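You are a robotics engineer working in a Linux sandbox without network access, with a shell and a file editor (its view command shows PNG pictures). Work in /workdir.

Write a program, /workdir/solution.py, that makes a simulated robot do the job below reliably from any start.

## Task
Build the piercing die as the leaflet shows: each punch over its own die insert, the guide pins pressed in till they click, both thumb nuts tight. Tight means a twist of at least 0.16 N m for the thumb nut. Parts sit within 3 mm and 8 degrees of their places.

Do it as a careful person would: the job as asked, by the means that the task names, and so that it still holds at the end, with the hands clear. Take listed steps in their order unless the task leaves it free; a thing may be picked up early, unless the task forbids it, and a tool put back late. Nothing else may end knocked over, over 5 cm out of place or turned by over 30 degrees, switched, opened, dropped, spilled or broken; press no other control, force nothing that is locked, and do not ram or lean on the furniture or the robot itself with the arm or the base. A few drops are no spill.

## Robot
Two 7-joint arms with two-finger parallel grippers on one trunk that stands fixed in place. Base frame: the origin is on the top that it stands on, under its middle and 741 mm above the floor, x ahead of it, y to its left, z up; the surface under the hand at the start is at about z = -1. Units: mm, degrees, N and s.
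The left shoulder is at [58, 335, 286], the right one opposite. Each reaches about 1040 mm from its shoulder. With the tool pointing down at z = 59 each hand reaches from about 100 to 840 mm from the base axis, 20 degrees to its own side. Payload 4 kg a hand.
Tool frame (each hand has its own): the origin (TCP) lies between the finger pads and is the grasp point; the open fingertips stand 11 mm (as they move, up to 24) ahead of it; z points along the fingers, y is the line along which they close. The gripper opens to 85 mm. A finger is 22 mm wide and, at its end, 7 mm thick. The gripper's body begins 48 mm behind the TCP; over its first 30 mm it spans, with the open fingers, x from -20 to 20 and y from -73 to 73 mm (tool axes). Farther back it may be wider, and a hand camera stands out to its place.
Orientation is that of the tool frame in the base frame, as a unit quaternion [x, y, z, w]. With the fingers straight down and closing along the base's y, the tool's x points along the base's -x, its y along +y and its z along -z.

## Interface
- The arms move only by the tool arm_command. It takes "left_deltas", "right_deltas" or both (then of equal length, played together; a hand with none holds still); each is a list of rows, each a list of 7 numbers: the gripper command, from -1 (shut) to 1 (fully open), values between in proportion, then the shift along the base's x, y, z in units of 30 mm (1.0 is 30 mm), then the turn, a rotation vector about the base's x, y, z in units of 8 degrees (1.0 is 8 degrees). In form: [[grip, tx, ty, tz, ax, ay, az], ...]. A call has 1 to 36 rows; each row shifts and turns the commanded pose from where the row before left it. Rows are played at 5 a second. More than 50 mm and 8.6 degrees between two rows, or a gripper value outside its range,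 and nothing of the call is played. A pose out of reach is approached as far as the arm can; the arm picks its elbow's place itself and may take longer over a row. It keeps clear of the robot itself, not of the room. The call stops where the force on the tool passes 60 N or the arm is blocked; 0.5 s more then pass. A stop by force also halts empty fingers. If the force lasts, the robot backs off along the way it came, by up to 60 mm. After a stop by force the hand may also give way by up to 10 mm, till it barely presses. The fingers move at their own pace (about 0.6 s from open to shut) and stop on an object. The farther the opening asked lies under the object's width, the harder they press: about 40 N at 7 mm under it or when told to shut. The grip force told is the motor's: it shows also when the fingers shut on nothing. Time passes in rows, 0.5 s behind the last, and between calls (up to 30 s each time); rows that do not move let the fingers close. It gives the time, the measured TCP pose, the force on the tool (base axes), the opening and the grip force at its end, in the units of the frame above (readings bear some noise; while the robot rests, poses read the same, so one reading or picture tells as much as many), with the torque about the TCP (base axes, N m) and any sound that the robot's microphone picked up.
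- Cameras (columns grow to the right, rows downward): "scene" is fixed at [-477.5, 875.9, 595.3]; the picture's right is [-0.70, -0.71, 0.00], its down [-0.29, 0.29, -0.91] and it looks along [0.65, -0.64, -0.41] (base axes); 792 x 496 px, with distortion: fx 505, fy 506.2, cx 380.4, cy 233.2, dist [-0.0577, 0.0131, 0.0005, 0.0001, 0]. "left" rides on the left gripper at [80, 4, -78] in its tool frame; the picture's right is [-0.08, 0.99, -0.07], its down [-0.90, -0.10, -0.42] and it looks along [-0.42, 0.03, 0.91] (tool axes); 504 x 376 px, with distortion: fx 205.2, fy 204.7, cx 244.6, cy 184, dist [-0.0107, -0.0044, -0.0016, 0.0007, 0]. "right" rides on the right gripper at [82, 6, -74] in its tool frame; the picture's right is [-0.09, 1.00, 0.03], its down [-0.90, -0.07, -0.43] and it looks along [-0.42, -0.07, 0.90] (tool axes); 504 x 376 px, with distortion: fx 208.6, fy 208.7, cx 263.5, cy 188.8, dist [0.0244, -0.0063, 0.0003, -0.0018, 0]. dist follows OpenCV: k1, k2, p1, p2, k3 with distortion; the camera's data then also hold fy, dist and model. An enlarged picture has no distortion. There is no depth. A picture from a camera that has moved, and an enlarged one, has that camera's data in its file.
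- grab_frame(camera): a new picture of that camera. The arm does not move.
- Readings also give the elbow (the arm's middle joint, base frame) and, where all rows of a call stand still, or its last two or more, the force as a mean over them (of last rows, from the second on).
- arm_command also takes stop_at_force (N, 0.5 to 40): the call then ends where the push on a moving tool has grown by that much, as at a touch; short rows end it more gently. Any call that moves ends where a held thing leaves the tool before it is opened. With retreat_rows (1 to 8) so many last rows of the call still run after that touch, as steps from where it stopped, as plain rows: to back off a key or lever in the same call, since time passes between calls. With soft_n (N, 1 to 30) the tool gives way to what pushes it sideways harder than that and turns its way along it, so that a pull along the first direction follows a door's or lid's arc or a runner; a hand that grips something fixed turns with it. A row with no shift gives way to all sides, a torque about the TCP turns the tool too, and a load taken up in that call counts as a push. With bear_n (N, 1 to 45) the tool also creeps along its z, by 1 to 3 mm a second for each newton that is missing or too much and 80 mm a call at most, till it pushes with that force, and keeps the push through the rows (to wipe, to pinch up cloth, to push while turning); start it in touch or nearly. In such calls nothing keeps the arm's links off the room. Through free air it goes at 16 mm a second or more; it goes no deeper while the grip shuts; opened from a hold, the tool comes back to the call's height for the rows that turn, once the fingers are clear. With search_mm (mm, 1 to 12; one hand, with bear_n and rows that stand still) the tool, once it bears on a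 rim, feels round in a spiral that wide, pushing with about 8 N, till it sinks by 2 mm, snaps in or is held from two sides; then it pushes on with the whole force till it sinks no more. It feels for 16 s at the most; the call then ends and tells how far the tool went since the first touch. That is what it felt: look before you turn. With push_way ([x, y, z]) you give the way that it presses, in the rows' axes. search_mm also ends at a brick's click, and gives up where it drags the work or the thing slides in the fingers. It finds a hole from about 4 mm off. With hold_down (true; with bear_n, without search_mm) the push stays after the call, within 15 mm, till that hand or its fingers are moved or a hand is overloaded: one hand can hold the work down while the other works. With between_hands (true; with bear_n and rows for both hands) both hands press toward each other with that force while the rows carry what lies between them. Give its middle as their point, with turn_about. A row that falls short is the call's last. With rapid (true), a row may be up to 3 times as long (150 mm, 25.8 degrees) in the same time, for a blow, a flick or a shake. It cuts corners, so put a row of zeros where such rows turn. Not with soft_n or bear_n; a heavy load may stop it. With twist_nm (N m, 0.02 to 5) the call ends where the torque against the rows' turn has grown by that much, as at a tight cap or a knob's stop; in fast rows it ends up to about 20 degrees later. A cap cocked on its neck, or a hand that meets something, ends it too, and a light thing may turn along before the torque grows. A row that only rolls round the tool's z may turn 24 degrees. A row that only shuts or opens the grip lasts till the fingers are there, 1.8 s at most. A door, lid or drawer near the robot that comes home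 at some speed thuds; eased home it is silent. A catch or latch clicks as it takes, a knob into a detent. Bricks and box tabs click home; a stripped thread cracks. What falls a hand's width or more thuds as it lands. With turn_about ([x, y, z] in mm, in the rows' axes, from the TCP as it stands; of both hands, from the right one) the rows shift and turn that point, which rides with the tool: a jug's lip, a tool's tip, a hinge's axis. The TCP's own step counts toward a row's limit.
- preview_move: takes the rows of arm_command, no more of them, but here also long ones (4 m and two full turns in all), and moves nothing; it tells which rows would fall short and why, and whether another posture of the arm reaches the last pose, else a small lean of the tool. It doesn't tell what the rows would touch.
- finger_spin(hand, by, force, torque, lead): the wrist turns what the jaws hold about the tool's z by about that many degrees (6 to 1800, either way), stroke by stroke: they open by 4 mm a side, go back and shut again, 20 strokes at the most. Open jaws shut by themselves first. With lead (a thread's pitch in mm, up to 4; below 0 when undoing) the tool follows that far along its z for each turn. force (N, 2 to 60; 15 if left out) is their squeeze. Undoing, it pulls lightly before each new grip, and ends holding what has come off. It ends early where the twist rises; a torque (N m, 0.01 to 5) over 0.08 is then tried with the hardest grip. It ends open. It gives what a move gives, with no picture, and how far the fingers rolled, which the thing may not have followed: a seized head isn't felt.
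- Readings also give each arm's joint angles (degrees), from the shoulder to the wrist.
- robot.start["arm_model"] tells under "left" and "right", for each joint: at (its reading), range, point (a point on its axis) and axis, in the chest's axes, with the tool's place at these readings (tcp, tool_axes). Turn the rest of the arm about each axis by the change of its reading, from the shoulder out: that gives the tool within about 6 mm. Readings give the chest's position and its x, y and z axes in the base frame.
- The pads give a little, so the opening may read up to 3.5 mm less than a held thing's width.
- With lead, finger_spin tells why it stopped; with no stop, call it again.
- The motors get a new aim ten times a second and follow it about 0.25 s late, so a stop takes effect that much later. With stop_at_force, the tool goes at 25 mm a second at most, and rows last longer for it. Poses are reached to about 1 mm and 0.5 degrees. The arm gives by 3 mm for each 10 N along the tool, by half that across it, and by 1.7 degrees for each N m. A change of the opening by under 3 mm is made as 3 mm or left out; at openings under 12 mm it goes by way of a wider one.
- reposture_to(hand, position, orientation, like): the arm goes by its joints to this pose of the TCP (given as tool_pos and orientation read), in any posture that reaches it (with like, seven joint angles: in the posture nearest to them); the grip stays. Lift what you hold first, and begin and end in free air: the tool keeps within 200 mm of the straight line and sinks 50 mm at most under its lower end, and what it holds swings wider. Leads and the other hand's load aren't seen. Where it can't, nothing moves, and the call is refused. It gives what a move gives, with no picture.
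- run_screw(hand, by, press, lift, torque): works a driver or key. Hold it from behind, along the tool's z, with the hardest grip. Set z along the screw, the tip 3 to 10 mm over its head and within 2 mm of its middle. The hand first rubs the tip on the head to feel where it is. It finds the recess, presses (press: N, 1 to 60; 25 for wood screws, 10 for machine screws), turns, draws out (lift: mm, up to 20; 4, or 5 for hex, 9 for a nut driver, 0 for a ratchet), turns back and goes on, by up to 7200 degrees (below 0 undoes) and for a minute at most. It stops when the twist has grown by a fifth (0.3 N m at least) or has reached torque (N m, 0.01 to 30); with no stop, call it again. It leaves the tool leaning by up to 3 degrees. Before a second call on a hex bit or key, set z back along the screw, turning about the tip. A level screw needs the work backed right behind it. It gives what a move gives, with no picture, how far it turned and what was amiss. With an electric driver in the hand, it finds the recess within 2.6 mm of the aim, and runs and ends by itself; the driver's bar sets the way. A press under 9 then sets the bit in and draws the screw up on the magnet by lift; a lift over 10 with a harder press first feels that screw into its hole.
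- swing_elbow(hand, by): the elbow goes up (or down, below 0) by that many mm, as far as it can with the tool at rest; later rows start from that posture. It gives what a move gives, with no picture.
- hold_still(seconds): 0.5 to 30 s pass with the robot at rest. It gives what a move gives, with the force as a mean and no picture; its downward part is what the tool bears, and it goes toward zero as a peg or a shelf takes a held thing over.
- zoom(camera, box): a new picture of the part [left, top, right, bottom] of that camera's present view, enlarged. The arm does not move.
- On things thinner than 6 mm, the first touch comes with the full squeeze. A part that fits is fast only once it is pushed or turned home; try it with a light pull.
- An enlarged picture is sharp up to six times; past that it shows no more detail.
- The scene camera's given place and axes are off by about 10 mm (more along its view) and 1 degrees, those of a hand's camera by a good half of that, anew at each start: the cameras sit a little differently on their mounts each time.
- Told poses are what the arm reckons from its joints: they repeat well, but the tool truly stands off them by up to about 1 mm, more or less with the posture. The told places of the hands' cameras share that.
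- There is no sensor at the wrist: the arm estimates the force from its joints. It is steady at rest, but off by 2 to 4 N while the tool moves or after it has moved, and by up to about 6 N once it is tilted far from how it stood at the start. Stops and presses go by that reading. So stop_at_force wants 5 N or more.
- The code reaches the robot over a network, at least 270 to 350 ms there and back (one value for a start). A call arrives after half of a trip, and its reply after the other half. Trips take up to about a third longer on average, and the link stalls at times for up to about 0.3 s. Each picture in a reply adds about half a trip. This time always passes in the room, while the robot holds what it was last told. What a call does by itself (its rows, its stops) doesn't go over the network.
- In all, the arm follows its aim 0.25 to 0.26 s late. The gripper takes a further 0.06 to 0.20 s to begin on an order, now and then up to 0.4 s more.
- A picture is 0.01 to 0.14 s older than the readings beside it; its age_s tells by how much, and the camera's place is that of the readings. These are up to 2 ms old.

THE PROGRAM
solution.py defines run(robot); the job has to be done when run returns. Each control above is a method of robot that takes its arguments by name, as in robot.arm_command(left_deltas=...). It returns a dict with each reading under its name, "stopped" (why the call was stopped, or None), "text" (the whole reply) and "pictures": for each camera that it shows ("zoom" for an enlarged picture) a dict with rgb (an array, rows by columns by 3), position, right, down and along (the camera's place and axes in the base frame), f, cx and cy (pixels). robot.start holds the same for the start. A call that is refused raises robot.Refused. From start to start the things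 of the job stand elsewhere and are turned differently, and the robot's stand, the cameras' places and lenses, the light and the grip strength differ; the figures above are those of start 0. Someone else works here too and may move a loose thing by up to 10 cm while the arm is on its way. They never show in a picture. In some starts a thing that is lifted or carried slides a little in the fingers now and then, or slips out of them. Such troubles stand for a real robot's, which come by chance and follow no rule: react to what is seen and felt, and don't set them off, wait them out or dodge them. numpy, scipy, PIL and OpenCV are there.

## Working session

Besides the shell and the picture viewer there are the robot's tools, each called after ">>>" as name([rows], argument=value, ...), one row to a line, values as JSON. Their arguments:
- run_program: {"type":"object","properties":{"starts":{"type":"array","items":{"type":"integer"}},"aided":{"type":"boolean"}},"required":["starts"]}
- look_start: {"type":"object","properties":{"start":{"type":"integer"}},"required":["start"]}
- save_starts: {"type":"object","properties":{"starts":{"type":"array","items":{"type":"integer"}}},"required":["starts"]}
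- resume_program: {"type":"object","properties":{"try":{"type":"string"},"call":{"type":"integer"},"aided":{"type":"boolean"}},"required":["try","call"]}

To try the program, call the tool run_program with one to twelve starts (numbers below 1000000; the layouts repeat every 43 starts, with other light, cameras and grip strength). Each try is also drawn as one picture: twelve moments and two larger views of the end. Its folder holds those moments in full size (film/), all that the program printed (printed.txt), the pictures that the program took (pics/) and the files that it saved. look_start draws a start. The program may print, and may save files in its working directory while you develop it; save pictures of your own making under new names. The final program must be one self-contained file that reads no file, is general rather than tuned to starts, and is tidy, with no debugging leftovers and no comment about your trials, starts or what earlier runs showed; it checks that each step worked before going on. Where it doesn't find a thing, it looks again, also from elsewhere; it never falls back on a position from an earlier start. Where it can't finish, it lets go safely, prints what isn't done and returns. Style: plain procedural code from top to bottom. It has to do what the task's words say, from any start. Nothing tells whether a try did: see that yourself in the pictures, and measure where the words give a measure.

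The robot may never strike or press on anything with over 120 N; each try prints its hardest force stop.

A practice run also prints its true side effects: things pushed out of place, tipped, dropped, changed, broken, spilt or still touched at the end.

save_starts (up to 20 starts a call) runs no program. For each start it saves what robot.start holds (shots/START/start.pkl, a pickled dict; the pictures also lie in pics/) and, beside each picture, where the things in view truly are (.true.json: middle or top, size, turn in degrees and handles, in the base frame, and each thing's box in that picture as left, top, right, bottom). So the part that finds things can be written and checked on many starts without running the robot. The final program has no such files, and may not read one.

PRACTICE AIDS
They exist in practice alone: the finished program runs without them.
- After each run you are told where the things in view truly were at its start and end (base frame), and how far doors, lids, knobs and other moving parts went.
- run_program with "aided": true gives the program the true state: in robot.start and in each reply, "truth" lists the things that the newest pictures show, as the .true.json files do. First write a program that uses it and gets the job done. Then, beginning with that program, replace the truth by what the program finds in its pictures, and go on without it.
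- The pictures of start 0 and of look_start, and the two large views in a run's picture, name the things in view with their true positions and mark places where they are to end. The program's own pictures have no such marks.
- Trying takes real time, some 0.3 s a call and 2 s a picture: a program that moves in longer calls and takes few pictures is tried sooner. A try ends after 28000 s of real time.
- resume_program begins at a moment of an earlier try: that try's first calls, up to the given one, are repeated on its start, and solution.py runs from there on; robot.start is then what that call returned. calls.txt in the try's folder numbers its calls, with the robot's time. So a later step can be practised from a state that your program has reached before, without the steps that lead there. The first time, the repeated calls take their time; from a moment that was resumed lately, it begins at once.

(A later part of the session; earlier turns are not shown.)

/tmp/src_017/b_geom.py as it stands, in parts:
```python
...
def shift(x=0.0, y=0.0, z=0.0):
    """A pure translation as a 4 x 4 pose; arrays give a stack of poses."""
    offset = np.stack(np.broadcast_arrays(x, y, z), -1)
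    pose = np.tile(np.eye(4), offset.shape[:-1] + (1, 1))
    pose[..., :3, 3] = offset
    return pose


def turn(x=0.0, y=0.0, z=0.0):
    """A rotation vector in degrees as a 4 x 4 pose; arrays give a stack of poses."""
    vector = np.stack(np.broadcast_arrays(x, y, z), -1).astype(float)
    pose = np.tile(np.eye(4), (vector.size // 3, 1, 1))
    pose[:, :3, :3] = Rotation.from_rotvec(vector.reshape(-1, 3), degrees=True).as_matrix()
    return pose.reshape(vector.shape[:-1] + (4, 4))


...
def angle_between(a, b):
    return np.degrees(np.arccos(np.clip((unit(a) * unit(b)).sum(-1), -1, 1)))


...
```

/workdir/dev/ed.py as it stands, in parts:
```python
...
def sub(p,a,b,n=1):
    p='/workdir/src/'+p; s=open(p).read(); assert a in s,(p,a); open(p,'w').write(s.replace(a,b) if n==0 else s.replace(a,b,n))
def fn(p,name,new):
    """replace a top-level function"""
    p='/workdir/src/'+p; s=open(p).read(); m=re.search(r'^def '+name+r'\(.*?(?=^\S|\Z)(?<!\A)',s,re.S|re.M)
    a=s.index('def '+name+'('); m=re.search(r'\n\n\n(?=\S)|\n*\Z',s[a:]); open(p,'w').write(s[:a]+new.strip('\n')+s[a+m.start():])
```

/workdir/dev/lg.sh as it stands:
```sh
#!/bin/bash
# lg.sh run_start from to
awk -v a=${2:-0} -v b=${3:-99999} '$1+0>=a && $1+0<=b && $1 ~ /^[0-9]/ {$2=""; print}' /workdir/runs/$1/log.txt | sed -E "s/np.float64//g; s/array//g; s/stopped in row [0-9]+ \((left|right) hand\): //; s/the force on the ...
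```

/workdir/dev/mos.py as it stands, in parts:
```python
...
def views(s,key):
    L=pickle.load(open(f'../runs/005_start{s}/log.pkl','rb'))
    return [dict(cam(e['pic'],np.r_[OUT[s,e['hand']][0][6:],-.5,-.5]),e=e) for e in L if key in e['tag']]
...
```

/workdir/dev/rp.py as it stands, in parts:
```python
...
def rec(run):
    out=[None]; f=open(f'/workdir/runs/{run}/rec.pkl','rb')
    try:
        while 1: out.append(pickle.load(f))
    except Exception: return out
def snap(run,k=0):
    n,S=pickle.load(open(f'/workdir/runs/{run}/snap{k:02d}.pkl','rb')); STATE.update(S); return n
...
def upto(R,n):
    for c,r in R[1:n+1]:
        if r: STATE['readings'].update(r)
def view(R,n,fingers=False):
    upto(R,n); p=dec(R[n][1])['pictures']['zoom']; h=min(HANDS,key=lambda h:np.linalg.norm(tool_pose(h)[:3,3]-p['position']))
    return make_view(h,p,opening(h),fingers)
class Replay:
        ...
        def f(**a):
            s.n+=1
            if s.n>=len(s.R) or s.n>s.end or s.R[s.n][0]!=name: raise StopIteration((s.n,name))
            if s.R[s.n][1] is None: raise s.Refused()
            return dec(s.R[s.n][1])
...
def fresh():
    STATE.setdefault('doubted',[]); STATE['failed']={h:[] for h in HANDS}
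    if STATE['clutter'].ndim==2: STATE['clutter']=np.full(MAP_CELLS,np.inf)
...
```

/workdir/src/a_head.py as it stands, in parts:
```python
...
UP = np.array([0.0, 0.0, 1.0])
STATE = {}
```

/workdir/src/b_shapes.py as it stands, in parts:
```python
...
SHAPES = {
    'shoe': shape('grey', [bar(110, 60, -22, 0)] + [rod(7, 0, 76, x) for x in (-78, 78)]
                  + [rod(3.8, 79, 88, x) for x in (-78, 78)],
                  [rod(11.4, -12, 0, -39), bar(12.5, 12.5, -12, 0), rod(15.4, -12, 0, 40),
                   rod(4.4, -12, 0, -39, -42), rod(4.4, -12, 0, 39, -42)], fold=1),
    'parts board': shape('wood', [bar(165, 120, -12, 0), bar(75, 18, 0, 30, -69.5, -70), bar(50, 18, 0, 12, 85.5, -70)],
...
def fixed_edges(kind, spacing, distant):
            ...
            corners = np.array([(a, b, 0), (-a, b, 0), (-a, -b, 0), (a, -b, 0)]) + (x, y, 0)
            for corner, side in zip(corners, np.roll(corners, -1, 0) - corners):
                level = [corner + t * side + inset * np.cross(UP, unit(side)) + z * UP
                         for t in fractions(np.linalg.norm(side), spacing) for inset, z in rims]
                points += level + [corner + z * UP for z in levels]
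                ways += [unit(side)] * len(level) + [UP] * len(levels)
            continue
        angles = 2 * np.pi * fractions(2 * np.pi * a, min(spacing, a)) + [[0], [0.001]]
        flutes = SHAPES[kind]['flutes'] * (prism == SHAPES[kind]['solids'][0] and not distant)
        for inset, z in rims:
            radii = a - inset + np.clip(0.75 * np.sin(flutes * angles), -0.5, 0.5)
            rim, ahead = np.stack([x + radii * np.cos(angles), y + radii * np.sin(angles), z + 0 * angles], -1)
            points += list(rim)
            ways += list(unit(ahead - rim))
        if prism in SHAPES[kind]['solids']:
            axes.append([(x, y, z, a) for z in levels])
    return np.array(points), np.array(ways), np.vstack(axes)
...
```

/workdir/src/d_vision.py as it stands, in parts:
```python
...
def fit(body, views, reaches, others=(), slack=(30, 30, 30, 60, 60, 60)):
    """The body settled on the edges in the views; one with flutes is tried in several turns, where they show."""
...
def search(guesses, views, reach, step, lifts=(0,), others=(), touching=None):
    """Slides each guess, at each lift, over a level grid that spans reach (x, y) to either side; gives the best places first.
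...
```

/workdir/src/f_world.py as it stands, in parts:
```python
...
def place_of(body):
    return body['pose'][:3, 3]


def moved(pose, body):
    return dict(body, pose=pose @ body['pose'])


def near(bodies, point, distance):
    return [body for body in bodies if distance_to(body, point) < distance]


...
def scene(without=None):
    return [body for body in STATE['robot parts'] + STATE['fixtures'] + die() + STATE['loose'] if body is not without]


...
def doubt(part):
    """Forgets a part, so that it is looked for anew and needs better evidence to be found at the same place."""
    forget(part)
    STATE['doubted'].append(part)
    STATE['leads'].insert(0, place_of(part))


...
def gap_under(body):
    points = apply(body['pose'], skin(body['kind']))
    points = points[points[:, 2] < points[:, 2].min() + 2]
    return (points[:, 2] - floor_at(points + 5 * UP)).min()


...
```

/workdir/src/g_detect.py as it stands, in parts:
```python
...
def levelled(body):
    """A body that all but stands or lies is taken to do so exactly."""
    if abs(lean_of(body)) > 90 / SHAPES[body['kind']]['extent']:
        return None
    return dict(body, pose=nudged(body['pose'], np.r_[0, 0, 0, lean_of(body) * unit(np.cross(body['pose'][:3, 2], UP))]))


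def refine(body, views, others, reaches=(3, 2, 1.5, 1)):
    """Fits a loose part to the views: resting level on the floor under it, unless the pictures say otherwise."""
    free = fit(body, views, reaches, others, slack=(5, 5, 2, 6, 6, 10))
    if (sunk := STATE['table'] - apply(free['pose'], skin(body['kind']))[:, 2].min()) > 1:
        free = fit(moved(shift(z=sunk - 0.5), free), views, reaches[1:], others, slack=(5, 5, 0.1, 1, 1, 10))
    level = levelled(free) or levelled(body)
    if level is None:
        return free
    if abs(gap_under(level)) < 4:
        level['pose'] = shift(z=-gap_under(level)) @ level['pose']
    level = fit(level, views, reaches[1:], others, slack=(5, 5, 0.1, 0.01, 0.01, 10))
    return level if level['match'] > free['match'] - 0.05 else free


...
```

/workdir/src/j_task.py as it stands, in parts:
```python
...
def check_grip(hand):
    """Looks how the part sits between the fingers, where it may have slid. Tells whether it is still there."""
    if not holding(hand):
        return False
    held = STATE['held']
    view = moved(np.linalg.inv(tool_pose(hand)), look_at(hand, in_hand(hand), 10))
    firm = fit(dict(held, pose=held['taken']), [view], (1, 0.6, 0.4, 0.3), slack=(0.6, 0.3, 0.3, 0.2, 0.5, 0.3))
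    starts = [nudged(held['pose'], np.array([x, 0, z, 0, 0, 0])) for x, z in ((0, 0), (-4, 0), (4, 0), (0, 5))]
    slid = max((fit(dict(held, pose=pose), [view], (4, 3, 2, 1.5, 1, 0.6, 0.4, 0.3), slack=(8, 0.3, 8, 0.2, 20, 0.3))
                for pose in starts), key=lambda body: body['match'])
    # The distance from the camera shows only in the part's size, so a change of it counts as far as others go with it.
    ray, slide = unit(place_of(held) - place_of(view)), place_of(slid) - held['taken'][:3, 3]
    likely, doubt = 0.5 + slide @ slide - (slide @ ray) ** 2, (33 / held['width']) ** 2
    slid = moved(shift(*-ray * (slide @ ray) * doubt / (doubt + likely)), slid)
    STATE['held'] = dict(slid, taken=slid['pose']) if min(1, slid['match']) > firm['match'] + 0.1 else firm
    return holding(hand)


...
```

```bash
cd /workdir/dev; cat > /tmp/e3.py <<'EOF'
exec(open('/workdir/dev/ed.py').read())
sub('b_shapes.py',"and not distant)","and spacing < 2 and not distant)")
fn('j_task.py','recheck','''
def refound(part, views, others):
    """A loose part as close views show it, at about the place where it was."""
    seen = refine(part, views, others, (2.5, 1.5, 1, 0.6, 0.4))
    if seen['match'] < 0.7:
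        for guess in search([part, grounded(levelled(part) or part)], views[:1], (12, 12), 1):
            seen = max(seen, refine(guess, views, others, (1.5, 1, 0.6, 0.4)), key=lambda body: body['match'])
    return seen


def recheck(part, views):
    """Brings a loose part's pose up to date, also as to which end is which; one that is gone leaves a lead."""
    others = near(scene(part), place_of(part), 70)
    seen = refound(part, views, others)
    if not SHAPES[part['kind']]['flips']:
        other_way = refound(dict(seen, pose=seen['pose'] @ turn(x=180)), views, others)
        seen = max(seen, other_way,
                   key=lambda body: (body['match'] - 0.4 + 0.02 * body['pose'][2, 2] + 0.02 * (body is seen)) * body['length'])
    if seen['match'] > 0.4:
        part.update(seen)
        return True
    doubt(part)
    return False
''')
sub('g_detect.py','''def refine(body''','''def grounded(body):
    """A body that is just over or under the floor is taken to rest on it."""
    return moved(shift(z=-gap_under(body)), body) if abs(gap_under(body)) < 4.8 else body


def refine(body''')
sub('g_detect.py','''    if abs(gap_under(level)) < 4:
        level['pose'] = shift(z=-gap_under(level)) @ level['pose']
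    level = fit(level, views''','''    level = fit(grounded(level), views''')
sub('j_task.py',"for x, z in ((0, 0), (-4, 0), (4, 0), (0, 5))]","\n              for x, z in ((0, 0), (-2, 0), (2, 0), (-4.5, 0), (4.5, 0), (0, 5))]")
sub('j_task.py',"0, 0, 0])) \n","0, 0, 0]))\n")
EOF
python /tmp/e3.py; cat > t12.py <<'EOF'
"""replays recheck calls of runs with the present code; prints where the result differs"""
exec(open('/workdir/dev/rp.py').read())
import re
word=sys.argv[1]
for run in sys.argv[2:]:
    R=rec(run); k=-1; part=None
    for l in open(f'/workdir/runs/{run}/log.txt'):
        if '> do_step' in l: k+=1; snap(run,k); fresh()
        m=re.search(r'recheck <([a-z ]+) \[(\S+) (\S+) (\S+) t(\S+) h(\S+)\] m(\S+)/',l)
        if m and word in m[1]:
            ns=[int(a) for a in re.findall(r'v(\d+)',l)]; X=np.array([float(a) for a in m.groups()[1:4]]); V=[view(R,n) for n in ns]
            P=[p for p in STATE['loose'] if p['kind']==m[1] and np.linalg.norm(place_of(p)-X)<12]
            if not P:
                if float(m[5])>15: continue
                P=[dict(kind=m[1],pose=shift(*X))]; STATE['loose']+=P
            p=P[0]; t=time.time(); ok=recheck(p,V); tl=angle_between(p['pose'][:3,2],UP)
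            if word or not ok or np.abs(place_of(p)-X).max()>.7 or abs(tl-float(m[5]))>5: print(run,ns,m[1],ok,'%s t%.0f(%s) m%.2f(%s)/%d'%((place_of(p)-X).round(1),tl,m[5],p.get('match',0),m[7],p.get('length',0)),'gap %.1f %.1fs'%(gap_under(p),time.time()-t))
EOF
python t12.py nut 018_start9 018_start18 018_start1 018_start3
```

```text
018_start9 [744] thumb nut True [ 0.3 -0.3  1.4] t0(0.0) m0.90(0.84)/163 gap 1.4 0.4s
018_start9 [744, 747] thumb nut True [-2.8  0.  -2.1] t0(0.3) m0.86(0.64)/340 gap 1.5 0.7s
018_start9 [766] thumb nut True [-2.3  0.3 -2. ] t0(0.2) m0.91(0.69)/163 gap 0.0 0.3s
018_start9 [766, 769] thumb nut True [-0.6  0.8  0.1] t0(0.0) m0.91(0.50)/324 gap 0.1 0.6s
018_start9 [795] thumb nut True [ 0.5 -0.3  1.7] t0(0.0) m0.83(0.78)/172 gap 1.7 0.3s
018_start9 [795, 798] thumb nut True [-2.7  0.8 -1.5] t0(0.5) m0.87(0.65)/361 gap 1.6 0.7s
018_start9 [817] thumb nut True [-1.2 -1.  -0.9] t0(0.4) m0.89(0.84)/163 gap 0.0 0.3s
018_start9 [817, 820] thumb nut True [-1.7 -2.3 -4.1] t0(0.0) m0.89(0.63)/324 gap 0.1 0.6s
018_start9 [856] thumb nut True [-0.6 -0.7  0.1] t180(0.0) m0.81(0.58)/267 gap 0.0 0.5s
018_start9 [856, 859] thumb nut True [-1.5 -2.1  0. ] t180(0.0) m0.82(0.58)/531 gap 0.1 0.6s
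018_start18 [896] thumb nut True [-1.6  0.   0.1] t0(0.0) m0.89(0.68)/162 gap 0.1 0.4s
018_start18 [896, 899] thumb nut True [-2.4 -0.5 -1.9] t0(0.2) m0.90(0.67)/337 gap 1.1 0.7s
018_start18 [932] thumb nut True [-0.7  1.   0. ] t0(0.0) m0.87(0.53)/163 gap 0.0 0.3s
018_start18 [932, 935] thumb nut True [-1.5  1.2 -1.5] t0(0.2) m0.88(0.64)/339 gap 1.4 0.7s
018_start18 [954] thumb nut True [-0.7 -1.8 -1.6] t0(0.2) m0.88(0.69)/163 gap 0.0 0.4s
018_start18 [960] thumb nut True [-1.6 -1.7 -4. ] t0(0.0) m0.85(0.63)/165 gap 0.0 0.3s
018_start18 [966] thumb nut True [-1.   1.5 -4.3] t0(0.0) m0.88(0.60)/165 gap 0.0 0.4s
018_start18 [966, 969] thumb nut True [-1.3 -2.3 -4.3] t0(0.0) m0.89(0.62)/327 gap 0.1 0.6s
018_start18 [995] thumb nut True [-0.8  1.   0. ] t0(0.0) m0.88(0.70)/162 gap 0.0 0.4s
018_start18 [995, 998] thumb nut True [-1.8  0.6 -1.4] t0(0.4) m0.87(0.63)/337 gap 1.2 0.6s
018_start18 [1017] thumb nut True [ 0.  -0.6 -2.1] t0(0.3) m0.87(0.69)/163 gap 0.0 0.4s
018_start18 [1023] thumb nut True [-2.1 -1.4 -4.1] t0(0.0) m0.86(0.62)/166 gap 0.0 0.3s
018_start18 [1023, 1026] thumb nut True [-1.1  2.3 -4.1] t0(0.0) m0.87(0.60)/330 gap 0.1 0.6s
018_start18 [1073] thumb nut True [ 0.4 -0.6  0. ] t0(0.0) m0.82(0.63)/169 gap 0.0 0.3s
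018_start18 [1079] thumb nut True [ 0.6  0.1 -2.6] t0(2.2) m0.89(0.57)/163 gap 1.1 0.3s
018_start18 [1085] thumb nut True [ 0.6 -0.8  0. ] t0(0.0) m0.82(0.57)/169 gap 0.0 0.3s
018_start18 [1085, 1088] thumb nut True [ 0.5 -0.2  0. ] t0(0.0) m0.79(0.52)/337 gap 0.0 0.6s
018_start18 [1108] thumb nut True [-0.1 -1.5 -7. ] t0(0.1) m0.86(0.46)/163 gap 0.0 0.4s
018_start18 [1108, 1111] thumb nut True [-2.3 -1.4 -4.6] t0(0.0) m0.88(0.60)/322 gap 0.1 0.6s
018_start1 [763] thumb nut True [-0.6  0.4 -0.7] t0(0.9) m0.91(0.76)/163 gap 1.2 0.3s
018_start1 [763, 766] thumb nut True [-1.5  2.  -2. ] t0(0.2) m0.89(0.67)/343 gap 1.2 0.6s
018_start1 [785] thumb nut True [-0.5 -1.3 -2.2] t0(0.3) m0.89(0.69)/160 gap 0.0 0.4s
018_start1 [785, 788] thumb nut True [-2.6  1.8 -4.4] t0(0.0) m0.88(0.59)/322 gap 0.1 0.6s
018_start1 [814] thumb nut True [-1.1  1.5 -2. ] t0(0.9) m0.85(0.74)/165 gap 0.0 0.4s
018_start1 [814, 817] thumb nut True [-1.3  1.7 -2.5] t0(0.4) m0.92(0.66)/324 gap 1.1 0.6s
018_start1 [836] thumb nut True [-0.7 -0.9 -2.4] t0(0.2) m0.88(0.58)/162 gap 0.0 0.3s
018_start1 [842] thumb nut True [-3.7  1.9 -4.2] t0(0.0) m0.90(0.58)/163 gap 0.0 0.3s
018_start1 [848] thumb nut True [ 0.4  0.3 -3.8] t0(0.5) m0.87(0.63)/162 gap 0.0 0.3s
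018_start1 [854] thumb nut True [-3.  -1.1 -4.7] t0(0.0) m0.89(0.60)/163 gap 0.0 0.5s
018_start1 [860] thumb nut True [ 0.6  0.6 -4. ] t0(0.0) m0.89(0.63)/162 gap 0.0 0.3s
018_start1 [860, 863] thumb nut True [-1.2 -2.8 -4.4] t0(0.0) m0.88(0.59)/324 gap 0.1 0.7s
018_start3 [806] thumb nut True [-0.5 -0.1  1.4] t0(0.0) m0.87(0.78)/165 gap 1.5 0.4s
018_start3 [806, 809] thumb nut True [-0.4 -1.3 -2. ] t0(0.3) m0.88(0.59)/324 gap 1.8 0.7s
018_start3 [834] thumb nut True [-0.6  1.3 -0. ] t0(0.0) m0.86(0.68)/160 gap 0.0 0.4s
018_start3 [834, 837] thumb nut True [-2.3  2.3 -2.6] t0(0.2) m0.84(0.62)/333 gap 0.1 0.7s
018_start3 [855] thumb nut True [-0.5 -1.   0.6] t2(0.1) m0.81(0.69)/163 gap 1.9 0.3s
018_start3 [855, 858] thumb nut True [-1.5 -1.4 -2.7] t0(0.3) m0.83(0.57)/328 gap 0.1 0.6s
```

```bash
cd /workdir/dev; (python t12.py "" 018_start9 018_start18 018_start0 | grep -v "thumb nut" > /tmp/a.txt & python t12.py "" 018_start1 018_start3 018_start7 | grep -v "thumb nut" > /tmp/b.txt; wait); cat /tmp/a.txt /tmp/b.txt; cat > /tmp/v.py <<'EOF'
exec(open('/workdir/dev/rp.py').read())
import re
for run in ('018_start9','018_start18','018_start1','018_start3'):
    R=rec(run); snap(run,17)
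    for l in open(f'/workdir/runs/{run}/log.txt'):
        if '< pick_up' in l: P=shift(0,0,19.4)@turn(x=180); STATE['held']=dict(kind='thumb nut',width=29.1,pose=P,taken=P)
        if 'check_grip' in l and 'nut' in l:
            n=int(l.split()[0]); h=l.split()[3]; upto(R,n-1); STATE['robot']=Replay(R,n-1)
            if R[n][0]!='zoom': continue
            check_grip(h); print(run,n,place_of(STATE['held']).round(1),'t%.0f m%.2f'%(angle_between(STATE['held']['pose'][:3,2],UP),STATE['held']['match']),l.split('nut')[1].strip())
EOF
python /tmp/v.py
```

```text
018_start9 [150] small insert False [ 0. -0.  0.] t0(0.0) m0.78(0.78)/699 gap 0.0 0.1s
018_start9 [179] small insert True [-0.6 -0.4  2.2] t0(0.0) m0.88(0.75)/171 gap 2.2 0.1s
018_start9 [219] square insert True [ 0.7 -0.5  2.7] t0(0.0) m0.90(0.72)/216 gap 2.7 0.1s
018_start9 [290] guide pin True [-3.9  0.1  0. ] t90(90.0) m0.95(0.75)/138 gap -0.0 0.1s
018_start9 [398] guide pin True [ 0.1 -2.6  2.2] t90(90.0) m1.00(0.77)/126 gap 2.2 0.1s
018_start9 [442] spacer True [0. 0. 1.] t0(0.0) m0.90(0.67)/246 gap 0.9 0.0s
018_start9 [468] spacer True [0.  0.1 1. ] t0(0.0) m0.94(0.66)/246 gap 0.9 0.0s
018_start9 [495] stripper plate True [0.1 0.1 1.8] t0(0.0) m0.87(0.91)/797 gap 1.7 0.0s
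018_start9 [522] spring True [-0.8 -0.6  2.1] t0(0.0) m0.82(0.89)/291 gap 2.0 0.0s
018_start9 [547] spring True [-0.2 -0.7  2.5] t1(0.0) m0.83(0.91)/288 gap 2.3 0.0s
018_start9 [572] holder plate True [-0.8 -0.1  1.8] t0(0.0) m0.90(0.79)/806 gap 1.8 0.0s
018_start9 [596] small punch True [0.  0.1 2.4] t0(0.0) m0.90(0.86)/198 gap 2.4 0.1s
018_start9 [596, 599] small punch True [ 0.3 -0.1  2.6] t0(0.0) m0.93(0.68)/402 gap 2.6 0.1s
018_start9 [619] square punch True [ 0.9 -2.3  5. ] t0(0.0) m0.77(0.76)/211 gap 5.0 0.1s
018_start9 [619, 622] square punch True [-1.3  1.4 -2.3] t0(0.0) m0.90(0.77)/468 gap 2.7 0.1s
018_start9 [669] collar True [0.4 0.2 1.2] t0(0.0) m0.93(0.71)/238 gap 1.1 0.0s
018_start9 [695] collar True [0.2 0.2 1.1] t0(0.0) m0.89(0.78)/231 gap 1.1 0.0s
018_start18 [150] small insert True [ 0.7 -0.1  1.6] t0(0.0) m0.92(0.78)/111 gap 1.5 0.1s
018_start18 [192] square insert True [-0.3 -0.3  1.5] t0(0.0) m0.89(0.75)/240 gap 1.5 0.1s
018_start18 [192, 195] square insert True [-0.8  0.1 -1.4] t0(0.2) m0.82(0.89)/474 gap 0.1 0.1s
018_start18 [238] large insert True [-0.1  0.2  1.6] t0(0.0) m0.91(0.79)/228 gap 1.7 0.1s
018_start18 [264] guide pin True [ 1.6 -2.3  0. ] t90(90.0) m0.87(0.77)/112 gap -0.0 0.1s
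018_start18 [375] guide pin True [ 1.  -2.3 -0.1] t90(90.0) m0.98(0.74)/162 gap 0.0 0.1s
018_start18 [375, 378] guide pin True [0.7 0.4 1.7] t90(90.0) m1.01(0.74)/322 gap 1.6 0.2s
018_start18 [498] spacer False [-0. -0.  0.] t0(0.0) m0.71(0.71)/415 gap 0.0 0.1s
018_start18 [527] spacer True [0.3 0.  1.1] t0(0.0) m0.84(0.68)/249 gap 1.0 0.0s
018_start18 [566] stripper plate True [-0.6  0.2  1.8] t0(0.0) m0.89(0.85)/803 gap 1.6 0.0s
018_start18 [593, 596] spring True [ 0.1 -0.4  1.4] t0(0.0) m0.96(0.92)/573 gap 1.4 0.1s
018_start18 [618] spring True [ 0.1 -0.7  1.8] t1(0.0) m0.82(0.85)/285 gap 1.5 0.0s
018_start18 [656] spring True [-0.  -0.1  1.4] t0(0.0) m0.92(0.86)/285 gap 1.4 0.0s
018_start18 [682] holder plate True [0.  0.6 2.2] t0(0.0) m0.89(0.86)/801 gap 2.0 0.0s
018_start18 [708] small punch True [0.4 0.3 1.6] t0(0.0) m0.91(0.85)/205 gap 1.5 0.1s
018_start18 [731] square punch True [0.5 0.7 2. ] t1(0.0) m0.74(0.73)/214 gap 1.8 0.1s
018_start18 [754] large punch True [-0.2 -0.2  1.6] t0(0.0) m0.91(0.80)/237 gap 1.5 0.1s
018_start18 [790] large punch True [ 0.2 -0.   1.7] t0(0.0) m0.91(0.81)/237 gap 1.7 0.1s
018_start18 [815] collar True [0.2 0.4 1.5] t0(0.0) m0.88(0.75)/244 gap 1.5 0.0s
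018_start18 [840] collar True [0.4 0.2 1.4] t0(0.0) m0.88(0.72)/241 gap 1.4 0.0s
018_start18 [867] backing plate True [ 0.8  0.9 -0.1] t2(0.0) m0.81(0.75)/612 gap -1.2 0.0s
018_start18 [872, 875] backing plate True [0. 0. 1.] t0(1.9) m0.84(0.77)/1232 gap 0.8 0.1s
018_start0 [150] small insert True [0.7 0.1 2. ] t0(0.0) m0.88(0.68)/172 gap 2.0 0.1s
018_start0 [186] small insert True [0.3 0.6 1.9] t0(0.0) m0.88(0.79)/171 gap 1.9 0.1s
018_start0 [229] square insert True [0.6 0.8 2.5] t0(0.0) m0.90(0.62)/184 gap 2.5 0.1s
018_start0 [277] large insert True [0.3 0.8 1.9] t0(0.0) m0.97(0.79)/228 gap 1.9 0.1s
018_start0 [465] guide pin True [-1.2  2.1 -0. ] t90(90.0) m0.67(0.62)/159 gap 0.0 0.1s
018_start0 [465, 468] guide pin True [ 1.1 -0.   1.8] t90(90.0) m0.71(0.66)/318 gap 1.7 0.1s
018_start1 [150] small insert True [-0.9  2.  -0. ] t0(0.0) m0.86(0.55)/145 gap -0.0 0.1s
018_start1 [193] square insert True [-2.   0.3  2. ] t0(0.0) m0.89(0.67)/223 gap 2.0 0.1s
018_start1 [246] large insert True [-2.7  1.1  2.2] t0(0.0) m0.93(0.77)/232 gap 2.1 0.1s
018_start1 [276] guide pin True [-4.1 -1.2 -2.1] t90(92.3) m0.98(0.66)/141 gap 0.0 0.1s
018_start1 [276, 279] guide pin True [-0.1  0.9  1.7] t90(90.0) m1.05(0.98)/280 gap 1.6 0.1s
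018_start1 [342] guide pin True [-3.4  2.7  0. ] t90(90.0) m0.96(0.72)/135 gap -0.0 0.1s
018_start1 [402] spacer True [-1.1  0.7  1.5] t41(40.4) m0.88(0.75)/249 gap 0.6 0.0s
018_start1 [429] spacer True [-0.6  0.7  3.8] t1(2.0) m0.88(0.58)/247 gap 1.3 0.1s
018_start1 [455] stripper plate True [-0.8  0.6 -0.4] t0(1.6) m0.89(0.91)/803 gap 1.7 0.0s
018_start1 [512] stripper plate False [0. 0. 0.] t0(2.2) m0.00(0.73)/0 gap 0.6 0.2s
018_start1 [512, 515] stripper plate False [0. 0. 0.] t0(2.5) m0.00(0.88)/0 gap -0.2 0.2s
018_start1 [537] spring True [-0.5  1.1  0.1] t0(0.8) m0.96(0.87)/285 gap 1.9 0.0s
018_start1 [564] spring True [-3.3  1.3 -0.1] t90(89.3) m0.85(0.67)/132 gap -0.0 0.1s
018_start1 [589] holder plate True [0.1 0.5 1.8] t0(0.0) m0.91(0.91)/778 gap 1.6 0.0s
018_start1 [614] small punch True [-0.8  0.8  1. ] t0(0.2) m0.89(0.80)/198 gap 0.0 0.1s
018_start1 [638] square punch True [-1.6  0.8  2.8] t1(0.0) m0.84(0.76)/163 gap 2.8 0.1s
018_start1 [638, 641] square punch True [-0.4 -0.4 -0.9] t0(1.0) m0.85(0.65)/328 gap 2.5 0.1s
018_start1 [663] large punch True [-1.9  0.   0. ] t0(0.0) m0.87(0.78)/225 gap 0.0 0.1s
018_start1 [688] collar True [-2.8  1.   0.1] t0(0.0) m0.78(0.70)/241 gap 0.0 0.0s
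018_start1 [688, 691] collar True [1.3 0.8 1.5] t0(0.0) m0.89(0.62)/475 gap 1.5 0.0s
018_start1 [713] collar True [-0.8  0.7 -0.2] t0(0.9) m0.88(0.76)/246 gap 1.9 0.0s
018_start1 [738] backing plate True [0.3 0.8 0.7] t1(0.0) m0.84(0.76)/592 gap -0.1 0.0s
018_start3 [150] small insert True [0.4 0.3 1.2] t0(0.0) m0.92(0.83)/151 gap 1.2 0.1s
018_start3 [155] small insert True [-1.3  0.4 -1.2] t0(0.3) m0.85(0.92)/172 gap 0.1 0.1s
018_start3 [183] small insert True [-0.3 -0.1 -0.7] t0(0.1) m0.94(0.94)/171 gap 0.0 0.1s
018_start3 [247] square insert True [ 0.6 -0.1  2.2] t0(0.0) m0.81(0.66)/225 gap 2.2 0.1s
018_start3 [312] large insert True [-0.5  0.2  2.1] t0(0.0) m0.96(0.83)/226 gap 2.1 0.1s
018_start3 [399] guide pin True [-0.  -0.2  1.8] t90(90.0) m0.95(0.65)/127 gap 1.8 0.1s
018_start3 [442] guide pin True [-0.3  1.2  0. ] t90(90.0) m0.93(0.72)/162 gap 0.0 0.1s
018_start3 [442, 445] guide pin True [-0.3 -0.8  1.7] t91(90.0) m0.95(0.94)/324 gap 1.6 0.1s
018_start3 [507] spacer True [-0.5 -0.4  0.9] t38(39.3) m0.87(0.73)/262 gap 0.2 0.0s
018_start3 [533] spacer True [-2.5  0.4  0.1] t0(0.0) m0.73(0.62)/246 gap 0.0 0.0s
018_start3 [533, 536] spacer True [2.5 0.1 2.2] t0(0.0) m0.85(0.73)/493 gap 2.2 0.0s
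018_start3 [559] stripper plate True [-0.3  0.4  2.2] t0(0.0) m0.89(0.82)/781 gap 1.9 0.0s
018_start3 [584] spring True [0.1 0.1 1.5] t2(0.0) m0.77(0.87)/286 gap 0.9 0.0s
018_start3 [609] spring True [-0.2 -0.2  2.4] t1(0.0) m0.78(0.86)/294 gap 2.1 0.0s
018_start3 [635] holder plate True [-0.6  1.   1.6] t0(0.0) m0.90(0.87)/762 gap 1.3 0.0s
018_start3 [659] small punch True [-0.8  0.9 -0. ] t0(0.0) m0.89(0.83)/204 gap 0.0 0.1s
018_start3 [659, 662] small punch True [ 0.8 -0.7  0.9] t0(0.0) m0.93(0.89)/411 gap 0.9 0.2s
018_start3 [683] square punch True [0.  0.  1.1] t0(0.0) m0.94(0.78)/252 gap 1.1 0.1s
018_start3 [708] large punch True [-0.7  1.   0.1] t0(0.0) m0.86(0.79)/222 gap 0.0 0.1s
018_start3 [708, 711] large punch True [ 0.3 -0.6  1.3] t0(0.0) m0.91(0.86)/456 gap 1.4 0.2s
018_start3 [733] collar True [ 0.4 -0.1  1.3] t0(0.0) m0.94(0.75)/231 gap 1.3 0.0s
018_start3 [757] collar True [-0.1  0.3  1. ] t1(0.0) m0.88(0.74)/216 gap 0.9 0.0s
018_start7 [150] small insert True [-1. -1.  0.] t0(0.0) m0.88(0.88)/172 gap 0.1 0.1s
018_start7 [175] square insert True [-0.1 -0.6  2.5] t0(0.0) m0.90(0.68)/207 gap 2.4 0.1s
018_start7 [217] large insert True [-1.  -0.1  0. ] t0(0.0) m0.96(0.83)/228 gap 0.1 0.1s
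018_start7 [260] guide pin True [-0.  -3.2 -0. ] t90(90.0) m0.92(0.83)/163 gap 0.0 0.1s
018_start7 [260, 263] guide pin True [0.6 0.5 2. ] t90(90.0) m0.93(0.93)/325 gap 2.0 0.1s
018_start7 [343] guide pin True [-1.1 -1.2  0. ] t90(90.0) m0.83(0.79)/108 gap -0.0 0.1s
018_start7 [348] guide pin True [-1.   1.3  0. ] t90(90.0) m0.89(0.83)/163 gap 0.0 0.1s
018_start7 [415] spacer True [-0.4 -1.   0. ] t0(0.0) m0.91(0.76)/246 gap 0.1 0.0s
018_start7 [441] spacer True [ 0.4 -0.1  1.9] t0(0.0) m0.87(0.70)/246 gap 1.8 0.0s
018_start7 [468] stripper plate True [-1.2  0.1  2. ] t0(0.0) m0.87(0.87)/795 gap 1.8 0.0s
018_start7 [496] spring True [ 0.7 -0.4  1.8] t0(0.0) m0.89(0.88)/285 gap 1.7 0.0s
018_start7 [520] spring True [ 0.1 -0.9  2. ] t1(0.0) m0.81(0.91)/283 gap 1.8 0.0s
018_start7 [546] holder plate True [-1.2 -0.4  2.1] t0(0.0) m0.90(0.79)/801 gap 2.0 0.0s
018_start7 [572] small punch True [ 0.3 -0.4  1.9] t0(0.0) m0.91(0.83)/204 gap 1.8 0.1s
018_start7 [597] square punch True [-0.8 -2.5  3.3] t8(0.0) m0.77(0.73)/169 gap 2.8 0.1s
018_start7 [622] large punch True [-1.5 -1.   0.1] t0(0.0) m0.78(0.85)/231 gap 0.0 0.1s
018_start7 [622, 625] large punch True [1.  0.5 1.9] t0(0.0) m0.91(0.78)/471 gap 1.9 0.2s
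018_start7 [646] collar True [-0.8  0.9  0. ] t0(0.0) m0.79(0.74)/250 gap 0.0 0.0s
018_start7 [646, 649] collar True [ 0.3 -0.7  1.9] t1(0.0) m0.85(0.79)/498 gap 1.8 0.0s
018_start9 754 [-0.   0.  19.4] t180 m0.39 [1.4 0.1 24.0 t154.6 h0.0] m0.69/144>
018_start9 756 [ 1.2 -0.1 18.3] t166 m0.44 [1.0 0.0 23.9 t154.9 h0.0] m0.69/142>
018_start9 776 [-2.3 -0.  17.7] t180 m0.93 [-0.5 0.1 16.0 t179.6 h-0.0] m0.55/118>
018_start9 779 [-1.8  0.1 17.9] t179 m0.93 [-0.0 0.2 16.1 t179.8 h-0.0] m0.57/117>
018_start9 805 [ 8.5 -0.2 12. ] t156 m0.64 [2.9 0.1 25.2 t141.8 h0.0] m0.86/151>
018_start9 807 [ 7.6 -0.2 18.1] t147 m0.70 [3.4 0.1 25.4 t141.5 h0.0] m0.84/150>
018_start9 866 [-0.6  0.2 20.7] t179 m0.76 [0.2 0.2 19.8 t179.8 h-0.0] m0.45/123>
018_start9 869 [-1.  -0.1 21.2] t179 m0.77 [0.3 -0.0 19.8 t179.8 h-0.0] m0.42/121>
018_start18 942 [-0.1 -0.  19.4] t180 m0.36 [1.3 0.0 23.8 t154.0 h-0.0] m0.68/144>
018_start18 944 [ 0.2  0.  19.4] t180 m0.37 [1.2 0.2 24.7 t155.0 h-0.0] m0.69/150>
018_start18 976 [-0.8  0.2 21.4] t180 m0.94 [-0.2 0.2 20.9 t180.0 h0.0] m0.54/126>
018_start18 979 [-1.2  0.3 21.5] t179 m0.89 [-0.5 0.2 20.9 t179.9 h-0.0] m0.50/126>
018_start18 1005 [-0.1  0.  19.4] t180 m0.32 [0.9 0.0 23.0 t154.3 h0.0] m0.66/130>
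018_start18 1007 [ 0.   0.1 19.4] t180 m0.27 [-1.2 0.3 23.7 t155.7 h-0.0] m0.69/133>
018_start18 1033 [-0.6  0.1 21.5] t180 m0.87 [0.3 0.1 20.5 t179.6 h-0.0] m0.50/121>
018_start18 1036 [-0.9  0.3 21.6] t179 m0.80 [-0.0 0.3 20.4 t179.7 h0.0] m0.48/123>
018_start18 1095 [-0.8  0.1 21.7] t151 m0.81 [1.4 0.2 19.0 t155.1 h0.0] m0.39/132>
018_start18 1097 [-2.  -0.3 22.2] t151 m0.81 [1.2 -0.0 19.0 t155.3 h-0.0] m0.46/132>
018_start18 1118 [-0.6 -0.1 21.1] t180 m0.93 [-0.4 -0.0 20.9 t179.7 h-0.0] m0.48/118>
018_start18 1121 [-0.7 -0.2 21.2] t179 m0.87 [-0.5 -0.2 20.9 t179.7 h-0.0] m0.48/118>
018_start1 773 [ 1.  -0.2 18. ] t168 m0.47 [0.9 -0.1 23.9 t154.3 h-0.0] m0.68/135>
018_start1 775 [-3.5 -0.3 27.4] t160 m0.57 [0.6 -0.1 23.8 t154.5 h0.0] m0.69/135>
018_start1 795 [-0.8 -0.3 20.8] t179 m0.92 [-0.2 -0.2 20.2 t179.6 h0.0] m0.47/115>
018_start1 798 [-2.1 -0.7 21.8] t179 m0.93 [-1.2 -0.6 21.1 t179.1 h0.0] m0.49/117>
018_start1 824 [-0.8 -0.3 23. ] t168 m0.69 [0.3 -0.2 21.9 t167.1 h0.0] m0.60/118>
018_start1 826 [-0.6 -0.1 23.3] t167 m0.95 [0.6 0.1 22.0 t167.0 h0.0] m0.58/121>
018_start1 870 [-1.  -0.2 20.6] t180 m0.93 [-0.6 -0.2 20.3 t179.6 h-0.0] m0.47/124>
018_start1 873 [-1.4 -0.4 21.4] t180 m0.95 [-0.4 -0.4 20.3 t179.5 h-0.0] m0.49/124>
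018_start3 815 [-0.2 -0.1 20.2] t180 m0.84 [0.6 -0.1 19.1 t179.8 h-0.0] m0.46/114>
018_start3 818 [-1.4  0.3 20.2] t180 m0.79 [-0.2 0.3 18.9 t179.8 h0.0] m0.45/112>
018_start3 844 [-0.1 -0.1 19.4] t180 m0.32 [0.8 -0.1 24.9 t154.3 h-0.0] m0.66/132>
018_start3 846 [ 0.2  0.  19.4] t180 m0.31 [1.1 0.1 24.9 t154.3 h-0.0] m0.69/133>
018_start3 865 [-1.   0.4 22.4] t180 m0.92 [-0.1 0.3 21.4 t179.8 h-0.0] m0.50/115>
018_start3 868 [-1.   0.3 22.7] t179 m0.88 [-0.0 0.3 21.5 t179.9 h-0.0] m0.52/114>
```

```bash
cd /workdir; grep -h "> set_aside <thumb" runs/018*/log.txt | cut -c1-120;  dev/lg.sh 018_start9 738 752
```

```text
 758 1291.3  > set_aside <thumb nut [186.9 -431.0 2.8 t0.9 h0.1] m0.76/703> fn
 809 1551.7  > set_aside <thumb nut [212.7 -501.0 2.9 t0.9 h-0.6] m0.74/655> fn
 891 1612.1  > set_aside <thumb nut [189.4 -340.0 3.8 t0.0 h-0.1] m0.68/553> fn 43.8
 928 1682.5  > set_aside <thumb nut [188.2 -340.1 3.8 t0.0 h0.1] m0.53/547> fn 44.1
 990 1985.3  > set_aside <thumb nut [194.6 -390.0 3.8 t0.0 h0.3] m0.70/513> fn
1068 2152.7  > set_aside <thumb nut [19.8 134.9 3.8 t0.0 h-84.2] m0.63/364> fn
 829 1592.3  > set_aside <thumb nut [142.8 -429.0 -0.4 t0.0 h-179.5] m0.68/652> fn
 740 1281.2  > set_aside <thumb nut [181.0 -280.9 8.6 t0.0 h0.1] m0.84/724> fn 42.9
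 790 1541.4  > set_aside <thumb nut [154.1 -364.5 8.6 t0.0 h-0.2] m0.78/372> fn
739 shoe v739 True <shoe [377.5 58.3 12.6 h0.2] m0.52/686>
740 seen_in_place (backing plate (0 0 75.3) 89) 0.3 -> <backing plate [-0.0 -0.1 75.6 t0.2 h0.3] m0.92/587> TRUE [ 0. 0. -0.] t0
740 < fit_part -> True
740 > do_step (thumb nut (-78 0 86.3) 89)
740 > set_aside <thumb nut [181.0 -280.9 8.6 h0.1] m0.84/724> fn 42.9
740 access_to_spot <thumb nut [181.0 -280.9 8.6 h0.1] m0.84/724> fn 42.9 -> fn cpu4
744 recheck (v744) -> True <thumb nut [184.2 -281.2 12.3 t0.3 h0.1] m0.64/178>
746 . arm {saf8} [192.7 -280.3 33.4] F [1.4 1.3 -0.3] w 41.5
747 recheck (v744 v747) -> True <thumb nut [183.4 -281.1 11.3 t0.3 h3.9] m0.69/372>
750 < pick_up -> <plan right c9.2 w29 gap12 grip[0.8 -0.0 23.2 t155.0 h0.0] target[220.0 -80.0 -2.2 h0.0]>
750 > put_down right ([220.0 -80.0 -2.2 h0.0] [184.2 -281.2 12.3 t0.3 h4.4])
```

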